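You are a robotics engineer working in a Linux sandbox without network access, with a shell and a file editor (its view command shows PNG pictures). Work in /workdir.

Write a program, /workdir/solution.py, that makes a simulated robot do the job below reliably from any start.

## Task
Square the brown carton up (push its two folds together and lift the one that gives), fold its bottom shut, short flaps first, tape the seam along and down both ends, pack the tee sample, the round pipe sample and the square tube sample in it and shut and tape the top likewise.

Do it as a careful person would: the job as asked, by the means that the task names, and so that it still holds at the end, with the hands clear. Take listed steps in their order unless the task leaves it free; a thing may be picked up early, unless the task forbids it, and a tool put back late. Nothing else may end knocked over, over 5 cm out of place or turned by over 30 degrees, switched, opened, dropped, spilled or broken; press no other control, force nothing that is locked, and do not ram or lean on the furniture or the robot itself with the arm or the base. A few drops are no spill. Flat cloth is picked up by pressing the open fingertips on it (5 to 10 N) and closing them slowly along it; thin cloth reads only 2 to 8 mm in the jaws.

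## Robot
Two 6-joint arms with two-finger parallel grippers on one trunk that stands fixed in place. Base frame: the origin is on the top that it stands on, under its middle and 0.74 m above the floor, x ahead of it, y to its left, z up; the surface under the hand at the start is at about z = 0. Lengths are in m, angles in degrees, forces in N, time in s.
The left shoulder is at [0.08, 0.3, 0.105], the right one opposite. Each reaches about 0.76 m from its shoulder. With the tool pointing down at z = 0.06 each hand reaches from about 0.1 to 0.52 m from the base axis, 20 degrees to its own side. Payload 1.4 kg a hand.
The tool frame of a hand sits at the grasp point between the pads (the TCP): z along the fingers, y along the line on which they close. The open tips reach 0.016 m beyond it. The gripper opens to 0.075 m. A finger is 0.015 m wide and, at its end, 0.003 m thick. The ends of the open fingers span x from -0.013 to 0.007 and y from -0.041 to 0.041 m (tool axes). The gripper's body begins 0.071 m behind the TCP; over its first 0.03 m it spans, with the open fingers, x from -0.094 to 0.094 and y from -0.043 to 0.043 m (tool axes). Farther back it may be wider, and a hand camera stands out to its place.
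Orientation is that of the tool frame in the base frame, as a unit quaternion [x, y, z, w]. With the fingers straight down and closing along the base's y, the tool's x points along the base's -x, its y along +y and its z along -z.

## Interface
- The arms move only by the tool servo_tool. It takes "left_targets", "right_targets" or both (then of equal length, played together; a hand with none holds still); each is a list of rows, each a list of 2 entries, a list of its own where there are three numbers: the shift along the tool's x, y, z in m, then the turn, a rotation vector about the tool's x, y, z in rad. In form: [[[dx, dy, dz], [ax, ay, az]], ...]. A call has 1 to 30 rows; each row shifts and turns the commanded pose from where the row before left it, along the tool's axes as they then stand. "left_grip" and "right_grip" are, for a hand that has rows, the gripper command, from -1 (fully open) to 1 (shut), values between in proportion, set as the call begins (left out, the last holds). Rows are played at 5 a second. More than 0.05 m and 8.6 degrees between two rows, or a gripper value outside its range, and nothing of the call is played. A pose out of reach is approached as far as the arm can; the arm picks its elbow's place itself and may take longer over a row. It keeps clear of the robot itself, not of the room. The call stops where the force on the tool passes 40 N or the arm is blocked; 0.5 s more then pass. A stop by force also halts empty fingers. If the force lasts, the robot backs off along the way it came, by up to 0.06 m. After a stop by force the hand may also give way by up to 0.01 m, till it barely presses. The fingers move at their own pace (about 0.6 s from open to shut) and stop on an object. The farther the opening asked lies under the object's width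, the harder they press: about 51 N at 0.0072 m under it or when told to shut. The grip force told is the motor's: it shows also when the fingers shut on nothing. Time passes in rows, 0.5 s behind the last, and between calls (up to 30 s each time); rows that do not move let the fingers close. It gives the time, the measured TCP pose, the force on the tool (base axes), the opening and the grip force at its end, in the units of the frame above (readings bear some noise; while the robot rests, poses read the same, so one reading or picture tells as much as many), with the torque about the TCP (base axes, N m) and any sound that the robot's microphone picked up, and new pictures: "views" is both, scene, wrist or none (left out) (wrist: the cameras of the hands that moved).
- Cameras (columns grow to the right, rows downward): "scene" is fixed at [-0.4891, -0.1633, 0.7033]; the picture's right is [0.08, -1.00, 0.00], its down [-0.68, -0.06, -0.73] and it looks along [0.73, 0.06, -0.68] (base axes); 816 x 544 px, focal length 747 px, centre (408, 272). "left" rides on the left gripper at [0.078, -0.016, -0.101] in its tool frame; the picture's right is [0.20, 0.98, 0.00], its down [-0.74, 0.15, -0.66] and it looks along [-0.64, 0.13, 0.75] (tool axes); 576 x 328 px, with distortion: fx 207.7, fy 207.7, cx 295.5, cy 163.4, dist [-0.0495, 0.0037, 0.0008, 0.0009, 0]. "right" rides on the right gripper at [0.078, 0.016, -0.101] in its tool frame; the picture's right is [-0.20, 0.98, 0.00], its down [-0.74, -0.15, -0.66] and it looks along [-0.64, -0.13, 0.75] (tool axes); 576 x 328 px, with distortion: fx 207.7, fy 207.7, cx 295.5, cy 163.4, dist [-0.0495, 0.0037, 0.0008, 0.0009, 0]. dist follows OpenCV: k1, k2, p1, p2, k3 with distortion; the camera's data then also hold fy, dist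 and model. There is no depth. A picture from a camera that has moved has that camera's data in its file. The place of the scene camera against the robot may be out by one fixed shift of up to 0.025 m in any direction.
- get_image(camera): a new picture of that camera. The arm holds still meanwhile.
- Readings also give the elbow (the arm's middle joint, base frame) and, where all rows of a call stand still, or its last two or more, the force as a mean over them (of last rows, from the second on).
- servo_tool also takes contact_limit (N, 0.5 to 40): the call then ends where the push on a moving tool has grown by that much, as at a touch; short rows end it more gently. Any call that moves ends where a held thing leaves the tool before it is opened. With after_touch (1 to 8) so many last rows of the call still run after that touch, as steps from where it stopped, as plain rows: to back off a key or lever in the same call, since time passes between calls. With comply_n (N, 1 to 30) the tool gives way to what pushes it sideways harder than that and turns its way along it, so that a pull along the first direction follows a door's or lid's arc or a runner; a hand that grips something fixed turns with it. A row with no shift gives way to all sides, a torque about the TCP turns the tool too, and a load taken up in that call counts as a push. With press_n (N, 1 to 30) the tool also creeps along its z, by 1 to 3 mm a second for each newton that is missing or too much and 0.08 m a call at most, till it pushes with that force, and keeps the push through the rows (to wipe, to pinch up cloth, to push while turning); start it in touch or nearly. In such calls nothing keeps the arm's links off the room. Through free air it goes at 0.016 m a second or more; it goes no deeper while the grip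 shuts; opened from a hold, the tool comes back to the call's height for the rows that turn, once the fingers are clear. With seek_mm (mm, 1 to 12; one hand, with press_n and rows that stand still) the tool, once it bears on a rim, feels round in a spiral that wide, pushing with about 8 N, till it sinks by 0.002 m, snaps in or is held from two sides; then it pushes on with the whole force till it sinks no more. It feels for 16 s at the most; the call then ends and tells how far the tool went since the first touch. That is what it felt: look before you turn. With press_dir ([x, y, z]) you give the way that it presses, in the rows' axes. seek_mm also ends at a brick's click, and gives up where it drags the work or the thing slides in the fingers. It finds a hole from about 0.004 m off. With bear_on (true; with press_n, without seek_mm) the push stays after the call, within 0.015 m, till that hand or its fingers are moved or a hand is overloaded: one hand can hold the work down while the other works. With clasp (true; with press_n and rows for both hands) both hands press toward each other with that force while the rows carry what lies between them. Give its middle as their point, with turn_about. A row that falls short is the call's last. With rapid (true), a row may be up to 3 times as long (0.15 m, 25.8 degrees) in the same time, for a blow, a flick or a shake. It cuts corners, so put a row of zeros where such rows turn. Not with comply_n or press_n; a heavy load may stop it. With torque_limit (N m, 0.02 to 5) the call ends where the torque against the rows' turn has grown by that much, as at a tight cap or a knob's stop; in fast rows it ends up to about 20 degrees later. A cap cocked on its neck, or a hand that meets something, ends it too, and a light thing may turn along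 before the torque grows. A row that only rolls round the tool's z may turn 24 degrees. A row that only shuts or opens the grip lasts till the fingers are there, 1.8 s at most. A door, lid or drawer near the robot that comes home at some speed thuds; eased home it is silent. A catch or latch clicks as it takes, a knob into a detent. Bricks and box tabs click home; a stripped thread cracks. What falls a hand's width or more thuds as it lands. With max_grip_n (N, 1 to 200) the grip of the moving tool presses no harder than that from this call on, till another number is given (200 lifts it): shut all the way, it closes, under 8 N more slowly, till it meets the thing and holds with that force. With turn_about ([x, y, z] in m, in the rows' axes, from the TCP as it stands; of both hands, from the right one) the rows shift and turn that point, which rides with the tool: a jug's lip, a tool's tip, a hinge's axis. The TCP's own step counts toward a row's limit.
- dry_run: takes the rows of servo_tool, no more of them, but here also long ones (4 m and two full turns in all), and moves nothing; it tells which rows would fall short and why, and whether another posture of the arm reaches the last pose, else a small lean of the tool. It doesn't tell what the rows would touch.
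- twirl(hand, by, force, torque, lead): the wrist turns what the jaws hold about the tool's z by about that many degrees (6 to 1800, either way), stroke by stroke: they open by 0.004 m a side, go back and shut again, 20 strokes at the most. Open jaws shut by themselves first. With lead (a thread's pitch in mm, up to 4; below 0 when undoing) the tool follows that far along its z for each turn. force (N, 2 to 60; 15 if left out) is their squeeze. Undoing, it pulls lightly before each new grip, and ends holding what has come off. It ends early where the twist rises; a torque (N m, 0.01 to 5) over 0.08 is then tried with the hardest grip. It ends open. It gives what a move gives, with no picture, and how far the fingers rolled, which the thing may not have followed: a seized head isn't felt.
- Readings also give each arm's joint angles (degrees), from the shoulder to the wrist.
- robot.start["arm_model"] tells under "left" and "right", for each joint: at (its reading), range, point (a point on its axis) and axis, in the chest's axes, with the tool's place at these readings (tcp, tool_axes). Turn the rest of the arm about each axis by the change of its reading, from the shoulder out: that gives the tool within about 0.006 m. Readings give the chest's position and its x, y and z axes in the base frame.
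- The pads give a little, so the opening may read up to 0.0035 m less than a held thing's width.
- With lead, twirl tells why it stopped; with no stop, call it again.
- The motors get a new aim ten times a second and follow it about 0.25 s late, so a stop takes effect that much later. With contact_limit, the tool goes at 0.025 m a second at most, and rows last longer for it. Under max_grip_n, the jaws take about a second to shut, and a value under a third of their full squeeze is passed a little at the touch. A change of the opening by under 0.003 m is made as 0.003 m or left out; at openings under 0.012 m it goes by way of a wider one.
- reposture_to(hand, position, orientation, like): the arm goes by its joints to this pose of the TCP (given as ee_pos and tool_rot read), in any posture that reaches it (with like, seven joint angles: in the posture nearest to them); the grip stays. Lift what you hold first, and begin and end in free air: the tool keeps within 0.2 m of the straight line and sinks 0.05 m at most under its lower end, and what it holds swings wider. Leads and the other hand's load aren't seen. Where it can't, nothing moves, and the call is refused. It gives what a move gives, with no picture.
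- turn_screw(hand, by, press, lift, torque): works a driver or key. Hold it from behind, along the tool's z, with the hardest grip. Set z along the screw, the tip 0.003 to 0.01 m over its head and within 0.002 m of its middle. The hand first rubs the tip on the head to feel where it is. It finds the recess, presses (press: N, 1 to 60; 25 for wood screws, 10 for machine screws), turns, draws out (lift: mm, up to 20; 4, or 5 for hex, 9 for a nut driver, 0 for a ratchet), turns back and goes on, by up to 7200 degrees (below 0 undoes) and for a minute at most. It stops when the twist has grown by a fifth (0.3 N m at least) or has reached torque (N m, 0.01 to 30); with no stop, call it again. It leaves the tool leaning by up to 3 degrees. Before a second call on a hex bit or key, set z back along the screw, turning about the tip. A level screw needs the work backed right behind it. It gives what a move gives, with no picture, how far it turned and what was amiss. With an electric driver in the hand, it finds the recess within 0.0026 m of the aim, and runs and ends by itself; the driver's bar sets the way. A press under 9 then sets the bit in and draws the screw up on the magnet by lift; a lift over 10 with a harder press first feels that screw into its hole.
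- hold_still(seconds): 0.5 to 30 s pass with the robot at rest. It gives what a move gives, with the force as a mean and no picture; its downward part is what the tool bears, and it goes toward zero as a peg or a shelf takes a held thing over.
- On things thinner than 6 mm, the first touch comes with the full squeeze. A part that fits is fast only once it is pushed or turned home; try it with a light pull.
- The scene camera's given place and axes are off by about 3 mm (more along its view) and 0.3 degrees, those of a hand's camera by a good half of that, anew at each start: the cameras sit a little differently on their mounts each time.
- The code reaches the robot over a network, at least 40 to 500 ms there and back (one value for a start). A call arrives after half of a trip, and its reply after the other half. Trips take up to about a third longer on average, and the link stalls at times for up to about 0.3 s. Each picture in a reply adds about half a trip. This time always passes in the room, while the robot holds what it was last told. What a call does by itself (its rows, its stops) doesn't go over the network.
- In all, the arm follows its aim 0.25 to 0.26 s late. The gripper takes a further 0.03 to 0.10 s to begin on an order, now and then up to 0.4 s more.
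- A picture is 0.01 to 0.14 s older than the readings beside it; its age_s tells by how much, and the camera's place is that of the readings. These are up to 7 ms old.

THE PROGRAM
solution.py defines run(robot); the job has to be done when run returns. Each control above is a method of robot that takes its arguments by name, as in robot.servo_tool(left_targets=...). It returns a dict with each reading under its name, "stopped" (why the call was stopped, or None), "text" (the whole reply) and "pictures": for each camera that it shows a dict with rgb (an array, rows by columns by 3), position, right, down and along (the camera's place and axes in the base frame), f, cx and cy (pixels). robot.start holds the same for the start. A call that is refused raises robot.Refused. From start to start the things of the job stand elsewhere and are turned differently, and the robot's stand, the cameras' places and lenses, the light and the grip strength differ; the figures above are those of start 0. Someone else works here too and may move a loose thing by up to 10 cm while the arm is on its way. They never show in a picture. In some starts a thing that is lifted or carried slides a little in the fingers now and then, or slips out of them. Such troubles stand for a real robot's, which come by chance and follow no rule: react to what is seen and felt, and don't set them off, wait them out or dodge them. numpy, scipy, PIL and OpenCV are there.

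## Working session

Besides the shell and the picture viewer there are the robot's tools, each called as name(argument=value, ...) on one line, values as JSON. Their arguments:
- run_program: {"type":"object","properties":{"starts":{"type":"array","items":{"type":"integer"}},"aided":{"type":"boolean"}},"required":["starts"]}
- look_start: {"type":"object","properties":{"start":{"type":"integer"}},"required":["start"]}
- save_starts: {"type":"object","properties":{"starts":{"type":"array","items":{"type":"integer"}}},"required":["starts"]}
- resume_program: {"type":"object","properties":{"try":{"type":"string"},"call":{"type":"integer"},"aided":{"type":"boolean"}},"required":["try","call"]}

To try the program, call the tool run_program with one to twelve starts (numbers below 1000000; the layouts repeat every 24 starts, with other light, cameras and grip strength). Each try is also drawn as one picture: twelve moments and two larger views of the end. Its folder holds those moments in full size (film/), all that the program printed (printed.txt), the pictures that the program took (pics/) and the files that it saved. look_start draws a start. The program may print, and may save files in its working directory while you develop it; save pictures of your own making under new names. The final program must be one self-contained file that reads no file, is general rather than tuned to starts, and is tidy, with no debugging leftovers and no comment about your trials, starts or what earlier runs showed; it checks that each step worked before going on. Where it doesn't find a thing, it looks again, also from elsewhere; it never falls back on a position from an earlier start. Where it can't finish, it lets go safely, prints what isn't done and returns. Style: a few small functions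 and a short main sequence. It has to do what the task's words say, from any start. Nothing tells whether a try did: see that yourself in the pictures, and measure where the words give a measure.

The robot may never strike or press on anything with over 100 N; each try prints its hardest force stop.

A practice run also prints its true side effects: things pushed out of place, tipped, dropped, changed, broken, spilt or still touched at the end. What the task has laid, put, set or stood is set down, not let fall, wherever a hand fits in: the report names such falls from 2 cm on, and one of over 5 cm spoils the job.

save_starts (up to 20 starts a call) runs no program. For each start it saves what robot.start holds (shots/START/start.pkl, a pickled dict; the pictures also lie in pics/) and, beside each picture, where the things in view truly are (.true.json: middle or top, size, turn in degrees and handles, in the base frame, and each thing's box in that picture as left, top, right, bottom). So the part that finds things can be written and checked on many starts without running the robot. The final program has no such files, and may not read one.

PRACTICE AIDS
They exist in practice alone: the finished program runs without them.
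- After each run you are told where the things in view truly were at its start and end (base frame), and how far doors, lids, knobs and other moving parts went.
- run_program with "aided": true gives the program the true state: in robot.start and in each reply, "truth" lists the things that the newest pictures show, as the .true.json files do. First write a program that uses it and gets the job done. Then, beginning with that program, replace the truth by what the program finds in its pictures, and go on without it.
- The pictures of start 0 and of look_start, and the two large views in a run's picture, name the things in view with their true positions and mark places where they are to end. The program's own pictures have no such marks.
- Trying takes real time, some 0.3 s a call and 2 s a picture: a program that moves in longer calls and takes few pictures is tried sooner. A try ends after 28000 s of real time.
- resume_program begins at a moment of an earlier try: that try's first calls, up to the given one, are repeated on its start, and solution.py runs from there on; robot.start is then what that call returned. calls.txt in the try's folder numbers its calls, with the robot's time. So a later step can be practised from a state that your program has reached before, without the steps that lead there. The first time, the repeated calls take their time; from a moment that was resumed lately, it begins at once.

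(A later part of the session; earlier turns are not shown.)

```bash
cd /workdir; cat > dev/base.py <<'E'
import numpy as np, cv2, pickle, time
from scipy.spatial.transform import Rotation as Rot
np.set_printoptions(precision=4, suppress=True, linewidth=200)
rad, deg = np.radians, np.degrees
def rx(a): c,s=np.cos(rad(a)),np.sin(rad(a)); return np.array([[1,0,0],[0,c,-s],[0,s,c]])
def ry(a): c,s=np.cos(rad(a)),np.sin(rad(a)); return np.array([[c,0,s],[0,1,0],[-s,0,c]])
def rz(a): c,s=np.cos(rad(a)),np.sin(rad(a)); return np.array([[c,-s,0],[s,c,0],[0,0,1]])
def V(*a): return np.array(a,float)
def unit(v): return np.asarray(v,float)/np.linalg.norm(v)
def T(p=(0,0,0),R=np.eye(3)):
    M=np.eye(4);M[:3,:3]=R;M[:3,3]=p;return M
def inv(M): return T(-M[:3,:3].T@M[:3,3],M[:3,:3].T)
def rotvec(R): return Rot.from_matrix(R).as_rotvec()
def rot(v): return Rot.from_rotvec(v).as_matrix()
def xf(M,P): return np.asarray(P,float)@M[:3,:3].T+M[:3,3]
BASE={'left':V(.06,.3,.105),'right':V(.06,-.3,.105)}
SIGN={'left':V(-1,1,1,1,-1,-1),'right':V(1,1,1,1,1,1)}
LO={'left':V(-173,-88,2,-88,-88,-118),'right':V(-148,-88,2,-88,-88,-118)}
HI={'left':V(148,118,175,88,88,118),'right':V(173,118,175,88,88,118)}
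R0=np.array([[0,0,1.],[0,1,0],[-1,0,0]])
UP,FORE,BEND=.264,np.hypot(.245,.06),deg(np.arctan2(.06,.245))
def qread(h,a): return (V(a[0],a[1],a[3],a[4],a[5]-90,a[6]))*SIGN[h]
def chain(h,q):
    A=rz(q[0]);s=BASE[h]+A@V(.02,0,0)
    e=s+A@ry(q[1])@V(0,0,UP);w=e+A@ry(q[1]+q[2]-BEND)@V(0,0,FORE)
    B=A@ry(q[1]+q[2]+q[3]-90);c=w+B@V(.074,0,0)
    R=B@rz(-q[4])@rx(q[5])@R0
    return T(c+R@V(.044,0,.1663),R),(s,e,w,c)
def fk(h,q): return chain(h,q)[0]
def ik(h,M):
    R=M[:3,:3];c=M[:3,3]-R@V(.044,0,.1663)-BASE[h]
    q1=deg(np.arctan2(c[1],c[0]));L=rz(-q1)@R@R0.T;z=L[:,0]
    q5=-deg(np.arcsin(np.clip(z[1],-1,1)));pitch=deg(np.arctan2(-z[2],z[0]))
    if pitch<-120: pitch+=360
    X=rz(q5)@ry(-pitch)@L;q6=deg(np.arctan2(X[2,1],X[1,1]))
    r=np.hypot(c[0],c[1])-.02-.074*np.cos(rad(pitch));hh=c[2]+.074*np.sin(rad(pitch))
    d=np.hypot(r,hh);cs=(d*d-UP*UP-FORE*FORE)/(2*UP*FORE)
    g=np.arccos(np.clip(cs,-1,1))
    q2=deg(np.arctan2(r,hh)-np.arctan2(FORE*np.sin(g),UP+FORE*np.cos(g)));q3=deg(g)+BEND
    q=V(q1,q2,q3,pitch+90-q2-q3,q5,q6)
    m=min((q-LO[h]).min(),(HI[h]-q).min(),(UP+FORE-d)*1000)
    return q,m
def down(yaw=0,out=0,side=0):
    """tool pointing down, its -x toward yaw, fingers leaning out along -x and to the left"""
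    return rz(yaw)@ry(-out)@rx(side)@np.diag([-1.,1,-1])
def lerp(A,B,t): return T(A[:3,3]+(B[:3,3]-A[:3,3])*t,A[:3,:3]@rot(rotvec(A[:3,:3].T@B[:3,:3])*t))
def dist(A,B): return np.linalg.norm(A[:3,3]-B[:3,3]),deg(np.linalg.norm(rotvec(A[:3,:3].T@B[:3,:3])))
def line(A,B,ds=.03,da=7):
    d,a=dist(A,B);n=max(1,int(np.ceil(max(d/ds,a/da))))
    return [lerp(A,B,(i+1)/n) for i in range(n)]
def rows_of(A,path):
    out=[]
    for B in path:
        D=inv(A)@B;out.append([D[:3,3].tolist(),rotvec(D[:3,:3]).tolist()]);A=B
    return out
def pose_of(r,h): return T(r[h+'_ee_pos'],Rot.from_quat(r[h+'_tool_rot']).as_matrix())
def project(pic,P):
    P=np.atleast_2d(P)-pic['position'];x=P@pic['right'];y=P@pic['down'];z=P@pic['along']
    x=x/z;y=y/z
    if 'dist' in pic:
        k1,k2,p1,p2,k3=pic['dist'];r=x*x+y*y;f=1+k1*r+k2*r*r+k3*r**3
        x,y=x*f+2*p1*x*y+p2*(r+2*x*x),y*f+p1*(r+2*y*y)+2*p2*x*y
    return np.stack([pic['f']*x+pic['cx'],pic.get('fy',pic['f'])*y+pic['cy']],-1)
def rays(pic,uv):
    uv=np.atleast_2d(np.asarray(uv,float));K=np.array([[pic['f'],0,pic['cx']],[0,pic.get('fy',pic['f']),pic['cy']],[0,0,1.]])
    n=cv2.undistortPoints(uv.reshape(-1,1,2),K,np.asarray(pic.get('dist',np.zeros(5)),float)).reshape(-1,2)
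    return n[:,:1]*pic['right']+n[:,1:]*pic['down']+pic['along']
def on_plane(pic,uv,z=0):
    d=rays(pic,uv);return pic['position']+d*((z-pic['position'][2])/d[:,2:])
E
cat > dev/p1.py <<'E'
def run(robot):
    r=robot.start;h='right'
    def show(tag,r,cmd):
        M=pose_of(r,h);print(tag,'t',r['time'],'err',(M[:3,3]-cmd[:3,3])*1000,deg(rotvec(M[:3,:3]@cmd[:3,:3].T)).round(2),'F',r[h+'_wrist_force'],r[h+'_moment'],r['stopped'])
    cmd=pose_of(r,h)
    for i in range(3):
        r=robot.servo_tool(right_targets=[[[0,0,0],[0,0,0]]]*2);show('still',r,cmd)
    print(r['text'])
    log=[]
    G=[T((.30,-.40,.17),down(-20,5)),T((.36,-.42,.12),down(-10,0)),T((.42,-.36,.10),down(-10,-10)),T((.42,-.36,.15),down(50,0)),T((.42,-.30,.11),down(-80,0)),T((.42,-.42,.13),down(80,-20)),T((.3,-.44,.12),down(20,0)),T((.47,-.30,.09),down(-90,-10)),T((.3,-.3,.17),down(0,10))]
    for g in G:
        print('ik',ik(h,g))
        path=line(cmd,g)
        while path:
            r=robot.servo_tool(right_targets=rows_of(cmd,path[:30]),views='wrist' if len(path)<=30 else 'none');cmd=path[:30][-1];path=path[30:]
        show('move',r,cmd);log.append(r)
        r=robot.servo_tool(right_targets=[[[0,0,0],[0,0,0]]]*3);show('still',r,cmd)
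    print(log[-1]['text'])
    r=robot.get_image(camera='scene');print(r.keys());print(r['text']);log.append(r)
    r=robot.dry_run(right_targets=[[[0,0,-.3],[0,0,0]]]);print(r)
    pickle.dump(log,open('log.pkl','wb'))
E
cat dev/base.py dev/p1.py > solution.py; python3 - <<'E'
import sys;sys.path.insert(0,'/workdir/dev')
from base import *
for s in (0,1,10):
  d=pickle.load(open(f'/workdir/shots/{s}/start.pkl','rb'))
  for h in BASE:
    q=qread(h,d[h+'_joint angles']);M=pose_of(d,h);print(q,dist(fk(h,q),M),ik(h,M))
h='right'
for g in [T((.30,-.40,.17),down(-20,5)),T((.36,-.42,.12),down(-10,0)),T((.42,-.36,.10),down(-10,-10)),T((.42,-.36,.15),down(50,0)),T((.42,-.30,.11),down(-80,0)),T((.42,-.42,.13),down(80,-20)),T((.3,-.44,.12),down(20,0)),T((.47,-.30,.09),down(-90,-10)),T((.3,-.3,.17),down(0,10))]: print(ik(h,g))
E
```

```text
[ -0.9 -21.  111.2  60.8   0.7  -1.2] (np.float64(0.00043632014003056865), np.float64(0.10633746049624601)) (array([ -0.8361, -21.0185, 111.2951,  60.6333,   0.7849,  -1.1581]), np.float64(27.366675677265263))
[ 0.6 25.3 74.  81.2 -0.9  0.9] (np.float64(0.0003819903251047636), np.float64(0.094759962048122)) (array([ 0.5472, 25.2826, 73.9975, 81.1677, -0.9219,  0.7727]), np.float64(6.832337740071509))
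[-11.1   4.4  95.2  81.9   0.7 -10.7] (np.float64(0.00019889997284108636), np.float64(0.0868640638743751)) (array([-11.0922,   4.3694,  95.1987,  81.921 ,   0.7524, -10.624 ]), np.float64(6.07898204301226))
[-62.5  22.4  79.7  78.    0.5 -61.2] (np.float64(0.00043411365677481386), np.float64(0.05924014160612084)) (array([-62.4656,  22.3888,  79.7719,  77.9546,   0.4582, -61.2047]), np.float64(10.045358484705076))
[-0.7 25.1 75.9 79.4  0.7 -1. ] (np.float64(0.000500505010685876), np.float64(0.06368437194907281)) (array([-0.6335, 25.0986, 75.8776, 79.4725,  0.6939, -0.9746]), np.float64(8.52754574219027))
[-59.    2.  102.9  74.6   0.4 -58.2] (np.float64(0.0003066245754597178), np.float64(0.06224389007121882)) (array([-59.0279,   1.9897, 102.9161,  74.5668,   0.4558, -58.2278]), np.float64(13.433174494214938))
(array([-22.3543,   3.1715,  90.3991,  81.4336,  -0.2051,  -2.3453]), np.float64(6.566417207110305))
(array([-20.3936,  20.9049,  80.8843,  78.2108,  -0.    , -10.3936]), np.float64(9.789205079593671))
(array([-9.5511, 42.8789, 53.9252, 93.1956, -0.0779,  0.442 ]), np.float64(-5.195647579490668))
(array([ -3.8741,  27.5732,  64.4565,  87.9703,  -0.    , -53.8741]), np.float64(0.02971189739712088))
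(array([-6.7221, 21.7776, 81.951 , 76.2714, -0.    , 73.2779]), np.float64(11.728647727874531))
(array([ -3.5312,  24.2825,  79.5882,  78.4774,  19.8673, -83.1199]), np.float64(9.522555176260525))
(array([-23.9469,   7.7681,  97.4187,  74.8132,  -0.    , -43.9469]), np.float64(13.186816396053175))
(array([-9.9885, 33.6728, 71.1346, 76.9445, -9.8469, 79.8606]), np.float64(11.055547556676743))
(array([ 0.    , -5.716 , 98.8299, 76.886 , -0.    ,  0.    ]), np.float64(11.113963617819607))
```

run_program(starts=[0], aided=true)

```text
start 0: the program ran to its end; ended at 40 s after 23 calls; force stops 0; side effects: none; picture: runs/004_start0/film.png
truly, at the start (base frame, m): brown carton middle [0.103, -0.145, 0.002], turned -45.0 degrees; tee sample middle [0.693, -0.204, 0.018], turned -148.0 degrees; brown carton inside top [0.071, -0.176, 0.079], turned -45.0 degrees; round pipe sample middle [0.582, -0.17, 0.019], turned -133.0 degrees; square tube sample middle [0.753, -0.38, 0.015], turned 40.0 degrees; red tape gun middle [0.401, -0.41, 0.029], turned 50.0 degrees; brown carton back top flap middle [0.271, -0.188, 0.011], turned to 0.0 degrees (shut 90.0, open 0.0); brown carton back wall middle [0.209, -0.251, 0.011], turned to 178.0 degrees (shut 90.0, open 0.0); brown carton back bottom flap middle [0.146, -0.314, 0.011], turned to 0.0 degrees (shut 90.0, open 0.0); leaflet middle [0.404, 0.04, 0.133], turned -44.0 degrees; brown carton front top flap middle [0.165, -0.082, 0.002], turned to 0.0 degrees (shut 90.0, open 0.0); insulating tape middle [0.697, -0.477, 0.01], turned -51.0 degrees; brown carton left top flap middle [0.138, -0.06, 0.008], turned to 0.0 degrees (shut 90.0, open 0.0); brown carton left wall middle [0.078,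 -0.12, 0.008], turned to 2.0 degrees (shut 90.0, open 0.0); brown carton front bottom flap middle [0.04, -0.208, 0.002], turned to 0.0 degrees (shut 90.0, open 0.0); brown carton left bottom flap middle [0.018, -0.18, 0.008], turned to 0.0 degrees (shut 90.0, open 0.0)
truly, at the end (base frame, m): brown carton middle [0.103, -0.145, 0.002], turned -45.0 degrees; tee sample middle [0.693, -0.204, 0.018], turned -148.0 degrees; brown carton inside top [0.071, -0.176, 0.079], turned -45.0 degrees; round pipe sample middle [0.582, -0.17, 0.019], turned -133.0 degrees; square tube sample middle [0.753, -0.38, 0.015], turned 40.0 degrees; brown carton back top flap middle [0.271, -0.188, 0.011], turned to 0.0 degrees (shut 90.0, open 0.0); brown carton back wall middle [0.209, -0.251, 0.011], turned to 178.0 degrees (shut 90.0, open 0.0); brown carton back bottom flap middle [0.146, -0.314, 0.011], turned to 0.0 degrees (shut 90.0, open 0.0); brown carton front top flap middle [0.165, -0.082, 0.002], turned to 0.0 degrees (shut 90.0, open 0.0); red tape gun middle [0.401, -0.41, 0.029], turned 50.0 degrees; brown carton left top flap middle [0.138, -0.06, 0.008], turned to 0.0 degrees (shut 90.0, open 0.0); leaflet middle [0.404, 0.04, 0.133], turned -44.0 degrees; brown carton left wall middle [0.078, -0.12, 0.008], turned to 2.0 degrees (shut 90.0, open 0.0); brown carton front bottom flap middle [0.04, -0.208, 0.002], turned to 0.0 degrees (shut 90.0, open 0.0); brown carton left bottom flap middle [0.018, -0.18, 0.008], turned to 0.0 degrees (shut 90.0, open 0.0)
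truly, parts that move: brown carton back top flap turns from 90 (shut) to 0 (open) degrees: 0 at the start, 0 to 0 on the way, 0 at the end; brown carton back wall turns from 90 (shut) to 0 (open) degrees: 178 at the start, 178 to 178 on the way, 178 at the end; brown carton back bottom flap turns from 90 (shut) to 0 (open) degrees: 0 at the start, 0 to 0 on the way, 0 at the end; brown carton front top flap turns from 90 (shut) to 0 (open) degrees: 0 at the start, 0 to 0 on the way, 0 at the end; brown carton left top flap turns from 90 (shut) to 0 (open) degrees: 0 at the start, 0 to 0 on the way, 0 at the end; brown carton left wall turns from 90 (shut) to 0 (open) degrees: 2 at the start, 2 to 2 on the way, 2 at the end; brown carton front bottom flap turns from 90 (shut) to 0 (open) degrees: 0 at the start, 0 to 0 on the way, 0 at the end; brown carton left bottom flap turns from 90 (shut) to 0 (open) degrees: 0 at the start, 0 to 0 on the way, 0 at the end
': [0.0, 0.036]}, {'name': 'brown carton inside', 'top': [0.071, -0.176, 0.079], 'size': [0.208, 0.138], 'yaw': -45.0}, {'name': 'round pipe sample', 'centre': [0.582, -0.17, 0.019], 'size': [0.048, 0.048, 0.038], 'yaw': -133.0, 'tilt': 0, 'foot_top_z': [0.0, 0.038]}, {'name': 'square tube sample', 'centre': [0.753, -0.38, 0.015], 'size': [0.09, 0.03, 0.03], 'yaw': 40.0, 'tilt': 0, 'foot_top_z': [0.0, 0.03]}, {'name': 'brown carton back top flap', 'centre': [0.271, -0.188, 0.011], 'handles': [[0.292, -0.167, 0.011]], 'moves': 'turns', 'axis': [-0.71, 0.71, 0.0], 'pivot': [0.244, -0.215, 0.011], 'now': 0.0, 'shut_open': [90.0, 0.0]}, {'name': 'brown carton back wall', 'centre': [0.209, -0.251, 0.011], 'moves': 'turns', 'axis': [-0.71, -0.71, 0.0], 'pivot': [0.286, -0.329, 0.009], 'now': 178.0, 'shut_open': [90.0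, 0.0]}, {'name': 'brown carton back bottom flap', 'centre': [0.146, -0.314, 0.011], 'handles': [[0.15, -0.36, 0.011]], 'moves': 'turns', 'axis': [0.71, -0.71, 0.0], 'pivot': [0.173, -0.287, 0.011], 'now': 0.0, 'shut_open': [90.0, 0.0]}, {'name': 'brown carton front top flap', 'centre': [0.165, -0.082, 0.002], 'handles': [[0.186, -0.061, 0.002]], 'moves': 'turns', 'axis': [0.71, -0.71, 0.0], 'pivot': [0.138, -0.109, 0.002], 'now': 0.0, 'shut_open': [90.0, 0.0]}, {'name': 'red tape gun', 'centre': [0.401, -0.41, 0.029], 'size': [0.307, 0.125, 0.058], 'yaw': 50.0, 'tilt': 0, 'foot_top_z': [0.0, 0.058], 'handles': [[0.354, -0.492, 0.029]]}, {'name': 'brown carton left top flap', 'centre': [0.138, -0.06, 0.008], 'handles': [[0.159, -0.039, 0.008]], 'moves': 'turns', 'axis': [-0.71, 0.71, -0.03], 'pivot': [0.111, -0.087, 0.008], 'now': 0.0, 'shut_open': [90.0, 0.0]}, {'name': 'leaflet', 'centre': [0.404, 0.04, 0.133], 'size': [0.42, 0.193, 0.265], 'yaw': -44.0, 'tilt': 0, 'foot_top_z': [0.0, 0.265]}, {'name': 'brown carton left wall', 'centre': [0.078, -0.12, 0.008], 'moves': 'turns', 'axis': [-0.71, -0.71, 0.0], 'pivot': [0.131, -0.173, 0.009], 'now': 2.0, 'shut_open': [90.0, 0.0]}, {'name': 'brown carton front bottom flap', 'centre': [0.04, -0.208, 0.002], 'handles': [[-0.007, -0.204, 0.002]], 'moves': 'turns', 'axis': [-0.71, 0.71, 0.0], 'pivot': [0.067, -0.181, 0.002], 'now': 0.0, 'shut_open': [90.0, 0.0]}, {'name': 'brown carton left bottom flap', 'centre': [0.018, -0.18, 0.008], 'handles': [[0.014, -0.218, 0.009]], 'moves': 'turns', 'axis': [0.71, -0.71, 0.03], 'pivot': [0.045, -0.153, 0.008], 'now': 0.0, 'shut_open': [90.0, 0.0]}], 'pictures': {}}
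```

```bash
cd /workdir; ls runs runs/*/ | head -60
```

```text
runs:
003_start1
004_start0

runs/003_start1/:
pics

runs/004_start0/:
calls.txt
film
film.png
log.pkl
pics
printed.txt
solution.py
```

```bash
cd /workdir/runs/004_start0; cut -c1-260 printed.txt | head -90; ls pics film; head -5 calls.txt | cut -c1-200; python3 - <<'E'
import pickle,cv2,numpy as np
L=pickle.load(open('log.pkl','rb'))
ims=[l['pictures']['right']['rgb'][:,:,::-1] for l in L[:9]]
cv2.imwrite('/workdir/viz/a.png',np.vstack([np.hstack(ims[i:i+3]) for i in (0,3,6)]))
E
```

```text
still t 1.1 err [0.1 0.3 0. ] [0. 0. 0.] F [0.5, 0.2, -0.2] [0.0, 0.01, 0.02] None
still t 2.2 err [0.1 0.3 0. ] [0. 0. 0.] F [0.4, 0.6, 0.2] [0.01, -0.01, 0.03] None
still t 3.3 err [0.1 0.3 0. ] [0. 0. 0.] F [-0.5, 0.0, 0.8] [0.02, 0.0, 0.0] None
time: 3.3
left_ee_pos: [0.3089, 0.293, 0.1789]
left_tool_rot: [-0.001, 0.968, -0.011, 0.251]
left_wrist_force: [0.8, -0.5, -0.2]
left_mean force: [0.23, -0.02, 0.0]
left_moment: [-0.05, -0.03, 0.0]
left_finger_gap: 0.0749
left_gripper_force: 0.0
left_joint angles: [0.9, -21.0, 0.0, 111.2, 60.8, 89.3, 1.2]
left_elbow: [-0.0141, 0.301, 0.352]
right_ee_pos: [0.3984, -0.2932, 0.1235]
right_tool_rot: [0.002, 1.0, 0.008, -0.004]
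right_wrist_force: [-0.5, 0.0, 0.8]
right_mean force: [0.17, 0.21, 0.07]
right_moment: [0.02, 0.0, 0.0]
right_finger_gap: 0.0749
right_gripper_force: 0.1
right_joint angles: [0.6, 25.3, 0.0, 74.0, 81.2, 89.1, 0.9]
right_elbow: [0.193, -0.2979, 0.344]
right joints allow a turn about the tool's z of: [120.0, -120.0]
chest position: [0.0001, -0.0001, 0.105]
chest axes: [[1.0, 0.0, 0.0], [0.0, 1.0, 0.0], [0.0, 0.0, 1.0]]
ik (array([-22.3543,   3.1715,  90.3991,  81.4336,  -0.2051,  -2.3453]), np.float64(6.566417207110305))
move t 5.4 err [ 8.2 -0.2  1.3] [ 0.08 -0.72 -0.51] F [6.6, -1.6, 4.5] [0.03, -0.1, -0.09] None
still t 6.8 err [ 7.4 -0.3  0. ] [ 0.21 -0.63 -0.4 ] F [6.2, -1.4, 3.1] [0.03, -0.13, -0.06] None
ik (array([-20.3936,  20.9049,  80.8843,  78.2108,  -0.    , -10.3936]), np.float64(9.789205079593671))
move t 8.2 err [-9.4  3.9  0. ] [ 0.88  0.84 -1.71] F [-7.6, 2.5, -4.4] [0.1, 0.1, -0.07] None
still t 9.6 err [-8.5  3.1  0.7] [ 0.74  0.63 -1.25] F [-7.3, 2.0, -3.9] [0.07, 0.1, -0.09] None
ik (array([-9.5511, 42.8789, 53.9252, 93.1956, -0.0779,  0.442 ]), np.float64(-5.195647579490668))
move t 10.9 err [-12.1 -11.1   3.1] [-0.01 -3.9   0.64] F [-11.6, 2.4, -4.5] [0.03, -0.09, 0.09] None
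still t 12.4 err [-13.  -10.3   4.9] [-0.13 -3.66  0.31] F [-11.8, 1.6, -3.3] [0.09, -0.1, 0.04] None
ik (array([ -3.8741,  27.5732,  64.4565,  87.9703,  -0.    , -53.8741]), np.float64(0.02971189739712088))
move t 14.9 err [-18.7 -14.6  -0.7] [-0.55 -1.27 -2.82] F [9.0, -1.5, 4.3] [-0.03, 0.1, -0.07] None
still t 16.3 err [-17.2 -15.2  -0.6] [-0.5  -1.37 -1.43] F [8.8, -2.5, 4.2] [-0.03, 0.12, -0.07] None
ik (array([-6.7221, 21.7776, 81.951 , 76.2714, -0.    , 73.2779]), np.float64(11.728647727874531))
move t 20.9 err [-17.2 -12.6  -2.3] [-0.5  -0.78  2.34] F [8.1, -1.5, 2.4] [-0.05, 0.09, 0.04] None
still t 22.3 err [-14.5 -12.5  -2.8] [-0.55 -1.19  0.55] F [8.2, -0.9, 2.9] [-0.02, 0.1, 0.09] None
ik (array([ -3.5312,  24.2825,  79.5882,  78.4774,  19.8673, -83.1199]), np.float64(9.522555176260525))
move t 25.0 err [-16.4  60.7  -8.3] [  3.21 -20.52 -97.85] F [-9.7, 0.5, -3.8] [0.08, -0.13, -0.1] None
still t 26.5 err [-16.4  60.4  -8.2] [  3.27 -20.45 -97.41] F [-10.5, 0.8, -4.4] [0.04, -0.14, -0.06] None
ik (array([-23.9469,   7.7681,  97.4187,  74.8132,  -0.    , -43.9469]), np.float64(13.186816396053175))
move t 29.0 err [ 98.5 197.7 -40.9] [  0.67 -17.16 -93.47] F [7.5, 0.4, 2.2] [0.1, 0.16, 0.04] None
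still t 30.4 err [103.4 197.3 -40.1] [  1.49 -18.18 -95.83] F [7.7, 0.1, 1.6] [0.05, 0.14, 0.09] None
ik (array([-9.9885, 33.6728, 71.1346, 76.9445, -9.8469, 79.8606]), np.float64(11.055547556676743))
move t 32.8 err [-14.  -26.2   6.7] [-14.57 -16.53 -35.38] F [5.7, 0.9, 2.5] [-0.05, 0.17, 0.05] None
still t 34.2 err [-13.4 -26.    7.1] [-14.4  -16.52 -35.74] F [6.4, -0.2, 2.7] [-0.09, 0.14, 0.04] None
ik (array([ 0.    , -5.716 , 98.8299, 76.886 , -0.    ,  0.    ]), np.float64(11.113963617819607))
move t 37.8 err [ 15.3  96.4 -55.1] [-11.51 -16.61 -38.12] F [4.2, 2.9, 1.2] [0.2, -0.04, -0.03] None
still t 39.2 err [ 13.3  93.9 -55. ] [-12.5  -16.45 -37.34] F [3.4, 1.0, 0.5] [0.16, -0.06, -0.03] None
time: 37.8
left_ee_pos: [0.3088, 0.293, 0.1789]
left_tool_rot: [-0.001, 0.968, -0.011, 0.251]
left_wrist_force: [0.3, 0.2, -0.2]
left_moment: [0.0, 0.02, 0.0]
left_finger_gap: 0.0749
left_gripper_force: 0.1
left_joint angles: [0.9, -21.0, 0.0, 111.2, 60.8, 89.3, 1.2]
left_elbow: [-0.0141, 0.301, 0.352]
right_ee_pos: [0.3153, -0.2036, 0.1149]
right_tool_rot: [0.315, 0.914, -0.126, 0.222]
right_wrist_force: [4.2, 2.9, 1.2]
right_moment: [0.2, -0.04, -0.03]
right_finger_gap: 0.0749
right_gripper_force: 0.1
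right_joint angles: [30.2, -2.5, 0.0, 109.6, 66.7, 119.0, 66.7]
right_elbow: [0.067, -0.2958, 0.3691]
right joints allow a turn about the tool's z of: [50.0, -200.0]
chest position: [0.0001, -0.0001, 0.105]
chest axes: [[1.0, 0.0, 0.0], [0.0, 1.0, 0.0], [0.0, 0.0, 1.0]]
dict_keys(['stopped', 'text', 'taken', 'truth', 'pictures'])
taken
{'stopped': None, 'text': 'right hand would fall short: row 1 (row 1: joint 4 at its end (1 is at the shoulder); short by 0.224 m and 0.0 degrees; no clear posture reaches the last pose from here)', 'right hand would fall short': 'row 1 (row 1: joint 4 at its 
film:
00_0s.png
01_5s.png
02_5s.png
03_11s.png
04_16s.png
05_22s.png
06_22s.png
07_29s.png
08_34s.png
09_39s.png
10_39s.png
11_40s.png

pics:
000_left.json
000_left.png
000_right.json
000_right.png
000_scene.json
000_scene.png
004_right.json
004_right.png
007_right.json
007_right.png
009_right.json
009_right.png
012_right.json
012_right.png
015_right.json
015_right.png
018_right.json
018_right.png
020_right.json
020_right.png
023_right.json
023_right.png
026_right.json
026_right.png
028_scene.json
028_scene.png
1 1.1 s servo_tool
2 2.2 s servo_tool
3 3.3 s servo_tool
4 5.4 s servo_tool
5 6.8 s servo_tool
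```

View /workdir/viz/a.png

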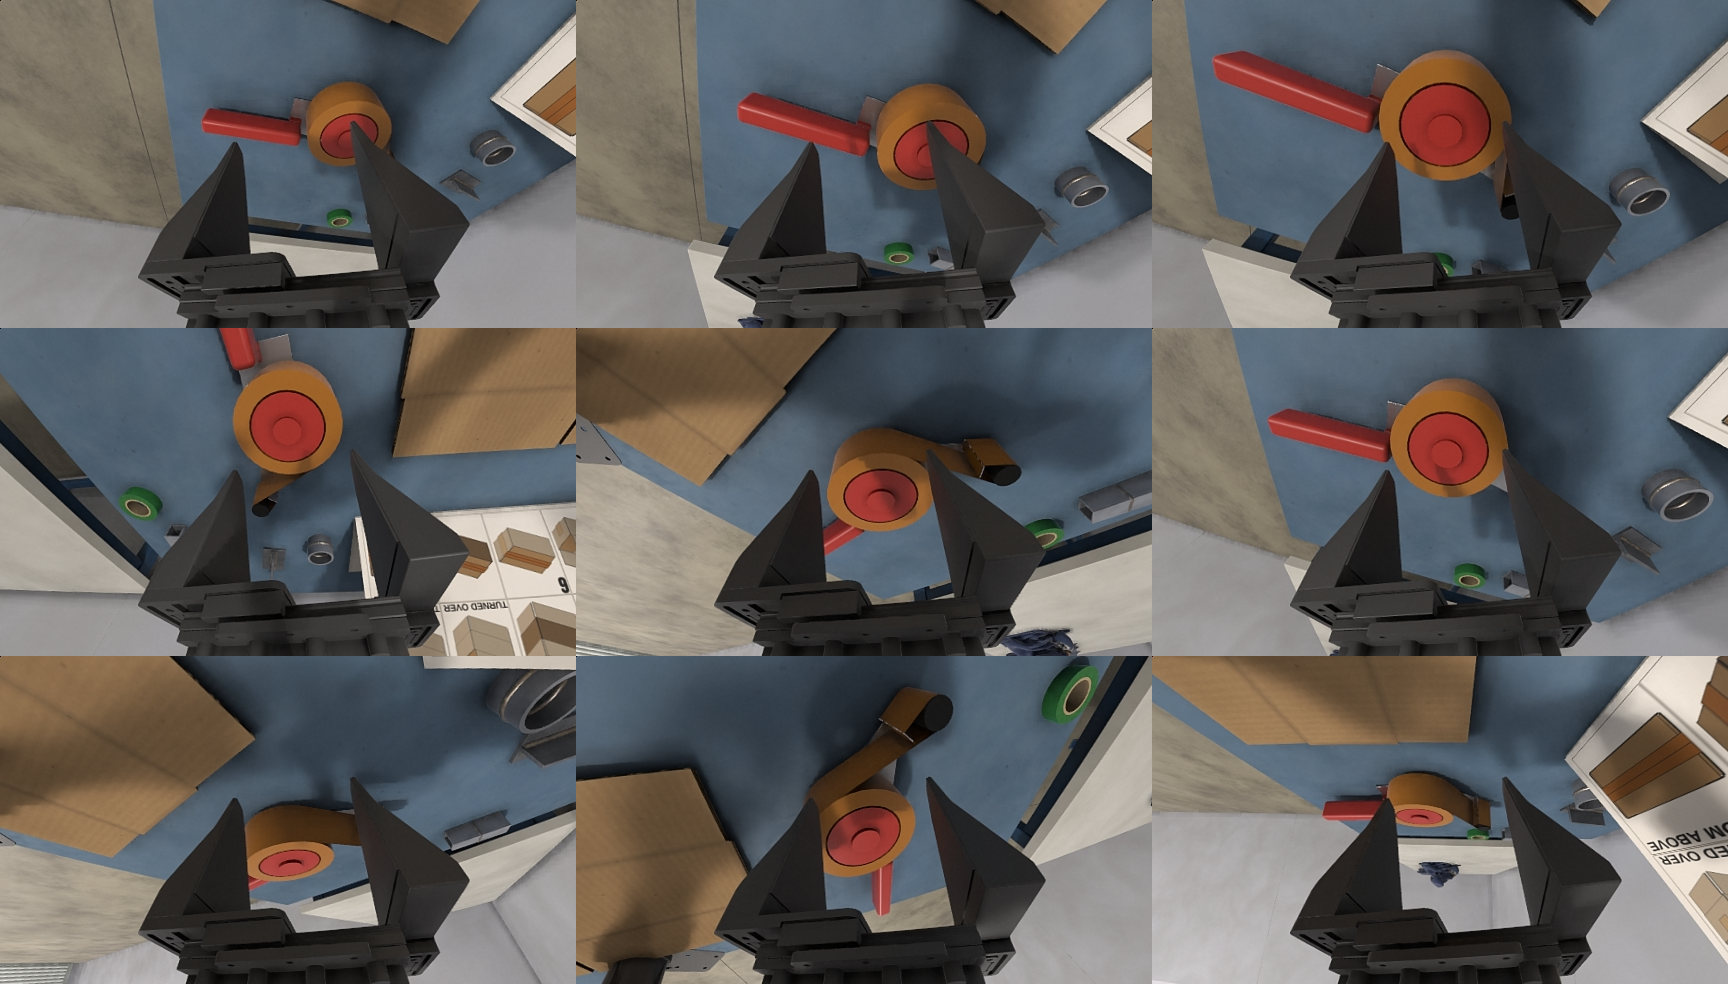

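```bash
cd /workdir/runs/004_start0; python3 - <<'E'
import pickle,cv2,numpy as np
L=pickle.load(open('log.pkl','rb'))
g=lambda i:L[i]['pictures']['right']['rgb'][:,:,::-1]
def z(im,x,y,w=130,h=110,f=6): 
    a=cv2.resize(im[y:y+h,x:x+w],None,fx=f,fy=f,interpolation=cv2.INTER_CUBIC); return (255*(a/255.)**.6).astype(np.uint8)
cv2.imwrite('/workdir/viz/a.png',np.vstack([np.hstack([z(g(7),260,15),z(g(4),330,80)]),np.hstack([z(g(3),210,110),z(g(2),290,130)])]))
E
```

```text
(no output)
```

View /workdir/viz/a.png

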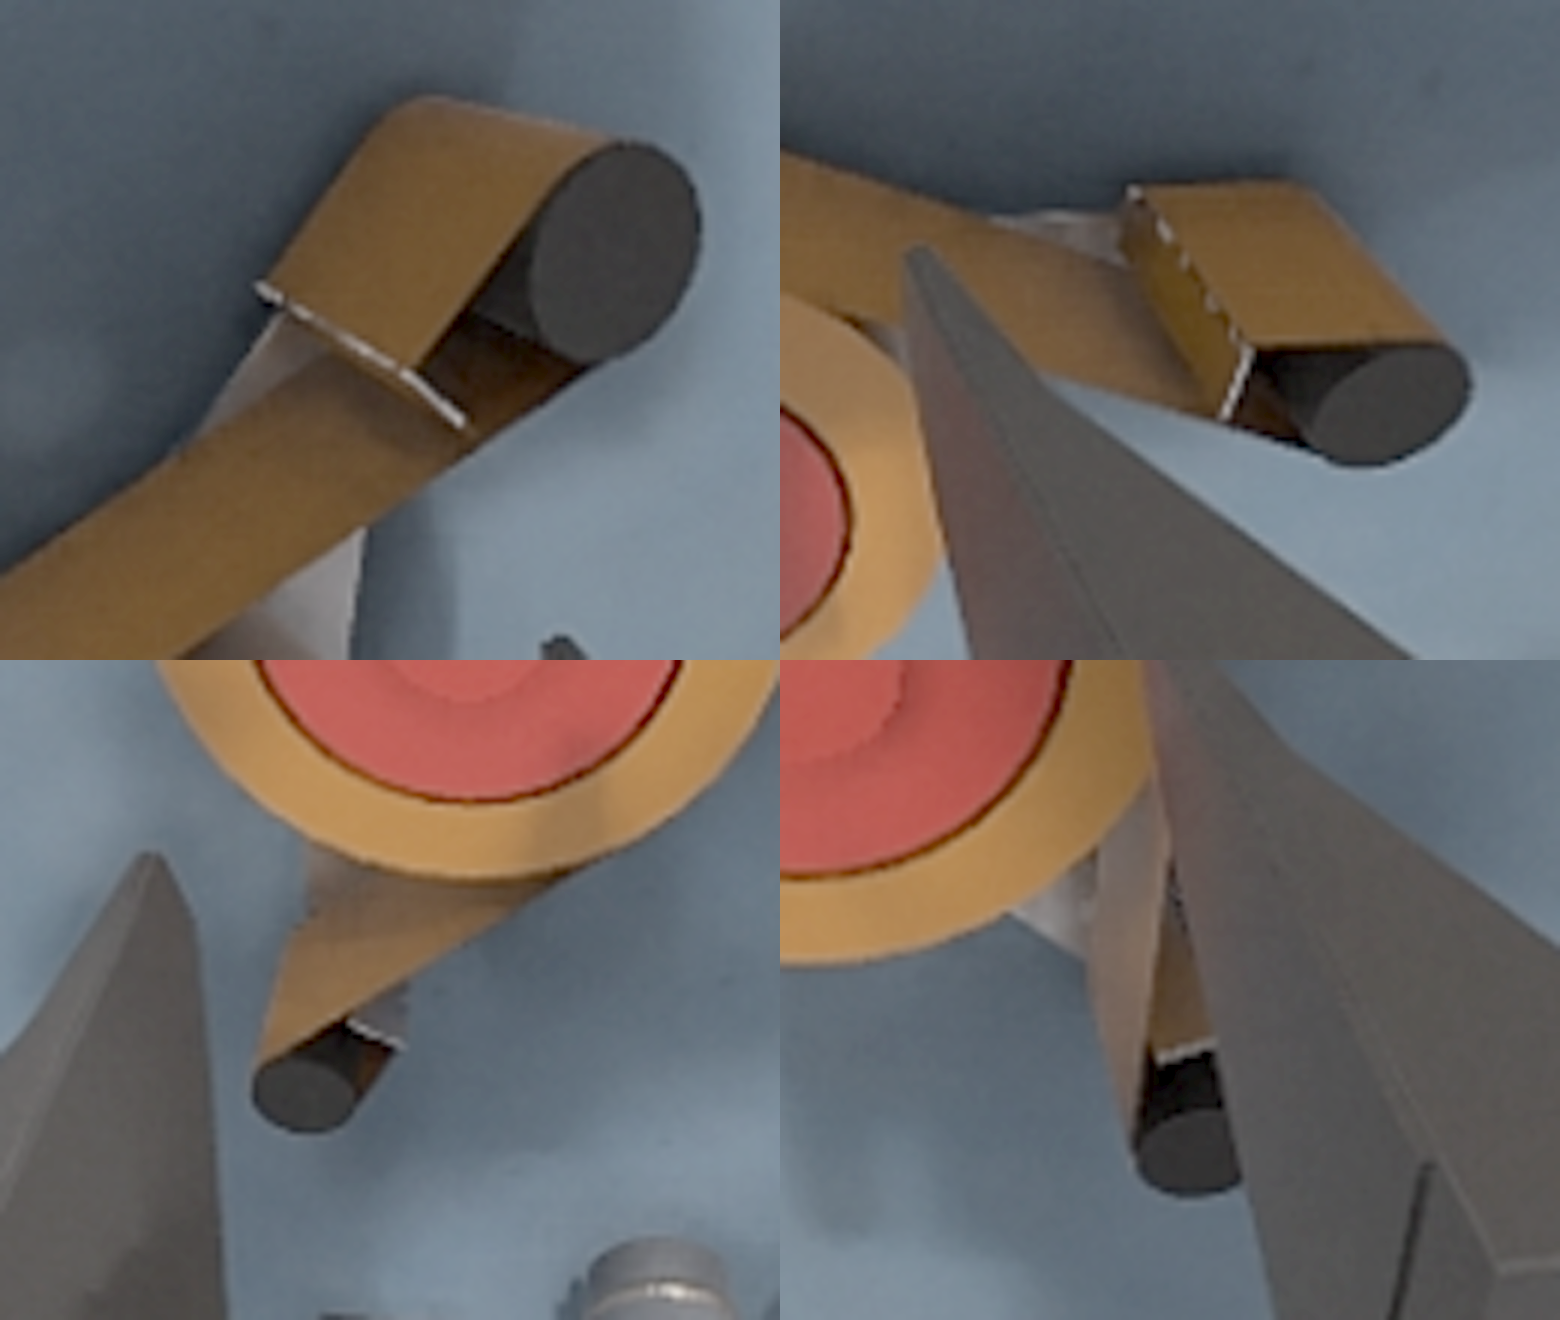

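```bash
cd /workdir; cat > dev/tools.py <<'E'
import sys;sys.path.insert(0,'/workdir/dev')
from base import *
import json,os,glob
def start(s): return pickle.load(open(f'/workdir/shots/{s}/start.pkl','rb'))
def truth(s):
    D={}
    for c in ('scene','left','right'):
        for t in json.load(open(f'/workdir/shots/{s}/pics/000_{c}.true.json'))['things']: D[t['name']]=t
    return D
def loadpic(path):
    p={k:(np.array(v) if isinstance(v,list) else v) for k,v in json.load(open(path[:-4]+'.json')).items()}
    p['rgb']=cv2.imread(path)[:,:,::-1].copy();return p
def ortho(pic,M,x0,x1,y0,y1,res=.0005,grid=.02,gamma=.7):
    xs=np.arange(x0,x1,res);ys=np.arange(y1,y0,-res);X,Y=np.meshgrid(xs,ys)
    P=xf(M,np.stack([X,Y,0*X],-1).reshape(-1,3));uv=project(pic,P).reshape(*X.shape,2).astype(np.float32)
    im=cv2.remap(pic['rgb'][:,:,::-1].copy(),uv[...,0],uv[...,1],cv2.INTER_CUBIC)
    im=(255*(im/255.)**gamma).astype(np.uint8)
    if grid:
        for k in range(int(np.ceil(x0/grid)),int(x1/grid)+1):
            c=int((k*grid-x0)/res);im[::4,c:c+1]=(0,255,255) if k%5==0 else (200,200,200)
            if k%2==0: cv2.putText(im,f'{k*grid*1000:.0f}',(c,12),0,.4,(0,255,255))
        for k in range(int(np.ceil(y0/grid)),int(y1/grid)+1):
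            c=int((y1-k*grid)/res);im[c:c+1,::4]=(0,255,255) if k%5==0 else (200,200,200);cv2.putText(im,f'{k*grid*1000:.0f}',(0,c),0,.4,(0,255,255))
    return im
def tile(ims,n,path='/workdir/viz/a.png',scale=1):
    h=max(i.shape[0] for i in ims);w=max(i.shape[1] for i in ims)
    ims=[cv2.copyMakeBorder(i,0,h-i.shape[0],0,w-i.shape[1],0) for i in ims]
    while len(ims)%n: ims.append(ims[0]*0)
    o=np.vstack([np.hstack(ims[i:i+n]) for i in range(0,len(ims),n)])
    if scale!=1:o=cv2.resize(o,None,fx=scale,fy=scale,interpolation=cv2.INTER_AREA if scale<1 else cv2.INTER_CUBIC)
    cv2.imwrite(path,o)
E
python3 - <<'E'
import sys;sys.path.insert(0,'/workdir/dev')
from tools import *
ims=[]
for s,z in ((9,.055),(17,.055),(17,0.002)):
    t=truth(s)['red tape gun'];ims.append(ortho(start(s)['pictures']['scene'],T((*t['centre'][:2],z),rz(t['yaw'])),-.18,.18,-.09,.09))
L=pickle.load(open('runs/004_start0/log.pkl','rb'));t=truth(0)['red tape gun']
for i,z in((7,.055),(2,.055),(3,.055)): ims.append(ortho(L[i]['pictures']['right'],T((*t['centre'][:2],z),rz(t['yaw'])),-.18,.18,-.09,.09))
tile(ims,2)
E
```

```text
(no output)
```

View /workdir/viz/a.png

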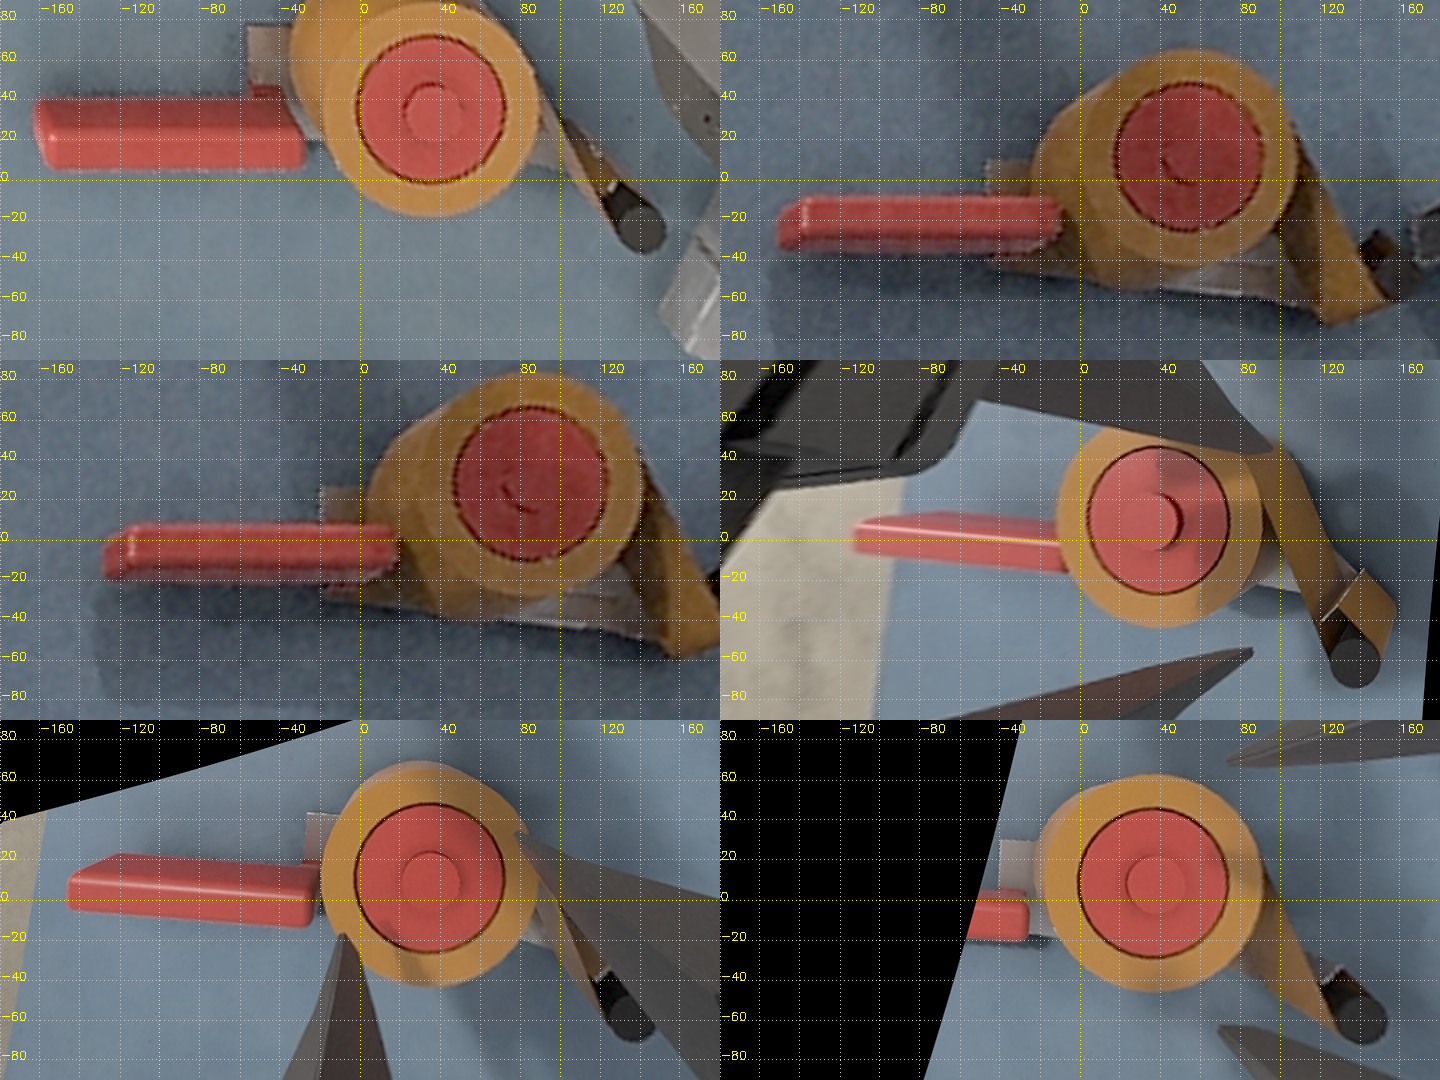

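```bash
cd /workdir; cat >> dev/base.py <<'E'
def jac(h,q):
    M=fk(h,q);J=np.zeros((6,6))
    for i in range(6):
        d=np.zeros(6);d[i]=.01;N=fk(h,q+d)
        J[:3,i]=(N[:3,3]-M[:3,3])/rad(.01);J[3:,i]=rotvec(N[:3,:3]@M[:3,:3].T)/rad(.01)
    return J
def jline(h,A,B,ds=.04,da=7.5):
    a,b=ik(h,A)[0],ik(h,B)[0]
    P=[fk(h,a+(b-a)*t) for t in np.linspace(0,1,21)]
    n=int(np.ceil(max(max(dist(P[i],P[i+1])[0]/ds,dist(P[i],P[i+1])[1]/da) for i in range(20))*20))+1
    return [fk(h,a+(b-a)*(i+1)/n) for i in range(n)]
E
cat > dev/p2.py <<'E'
def run(robot):
    r=robot.start;cmd={h:pose_of(r,h) for h in BASE};log=[]
    def go(h,path,tag,views='none',**kw):
        while path:
            r=robot.servo_tool(**{h+'_targets':rows_of(cmd[h],path[:30])},views=views if len(path)<=30 else 'none',**kw);cmd[h]=path[:30][-1];path=path[30:]
        M=pose_of(r,h);print(tag,'t',r['time'],'p',M[:3,3],'err',(M[:3,3]-cmd[h][:3,3])*1000,deg(rotvec(M[:3,:3]@cmd[h][:3,:3].T)).round(2),'F',r[h+'_wrist_force'],r[h+'_moment'],r['stopped'])
        log.append((tag,h,cmd[h].copy(),r));return r
    h='right';rng=np.random.default_rng(0)
    for i in range(14):
        q=V(rng.uniform(-70,-10),rng.uniform(-20,20),rng.uniform(60,85),rng.uniform(20,70),rng.uniform(-50,50),rng.uniform(-90,90))
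        g=fk(h,q);go(h,jline(h,cmd[h],g)+[g]*3,'free')
    # gripper on show
    for i,q in enumerate([V(-120,-20,70,40,0,0),V(-120,-20,70,40,0,90),V(-120,-20,70,40,0,-90),V(-150,-10,70,70,0,0)]):
        g=fk(h,q);go(h,jline(h,cmd[h],g)+[g]*3,'show','scene',right_grip=-1 if i%2==0 else 1)
    g=fk(h,V(-60,0,90,60,0,0));go(h,jline(h,cmd[h],g),'back')
    g=T((.27,-.48,.06),down(-40,0));go(h,jline(h,cmd[h],g)+[g]*3,'above',right_grip=1)
    r=go(h,line(g,T((.27,-.48,-.02),down(-40,0)),.005),'touch',contact_limit=8);print(r['text'])
    cmd[h]=pose_of(r,h)
    go(h,[cmd[h]]*3,'still')
    for dz in (.03,.03,-.03):
        g=T(cmd[h][:3,3]+V(0,0,dz),cmd[h][:3,:3]);go(h,line(cmd[h],g)+[g]*3,'up')
    for i in range(9):
        g=T(cmd[h][:3,3]+V(0,0,-.007),cmd[h][:3,:3]);r=go(h,[g]*3,'press')
    g=T(cmd[h][:3,3]+V(0,0,.1),cmd[h][:3,:3]);go(h,line(cmd[h],g)+[g]*3,'up')
    g=T(cmd[h][:3,3]+V(0,0,.15),cmd[h][:3,:3]);r=go(h,line(cmd[h],g),'short');print(r['text']);cmd[h]=pose_of(r,h)
    g=T(cmd[h][:3,3]+V(0,0,-.05),cmd[h][:3,:3]);go(h,line(cmd[h],g)+[g]*3,'down')
    pickle.dump(log,open('log.pkl','wb'))
    print('\n'*30)
E
cat dev/base.py dev/p2.py > solution.py
```

```text
(no output)
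```

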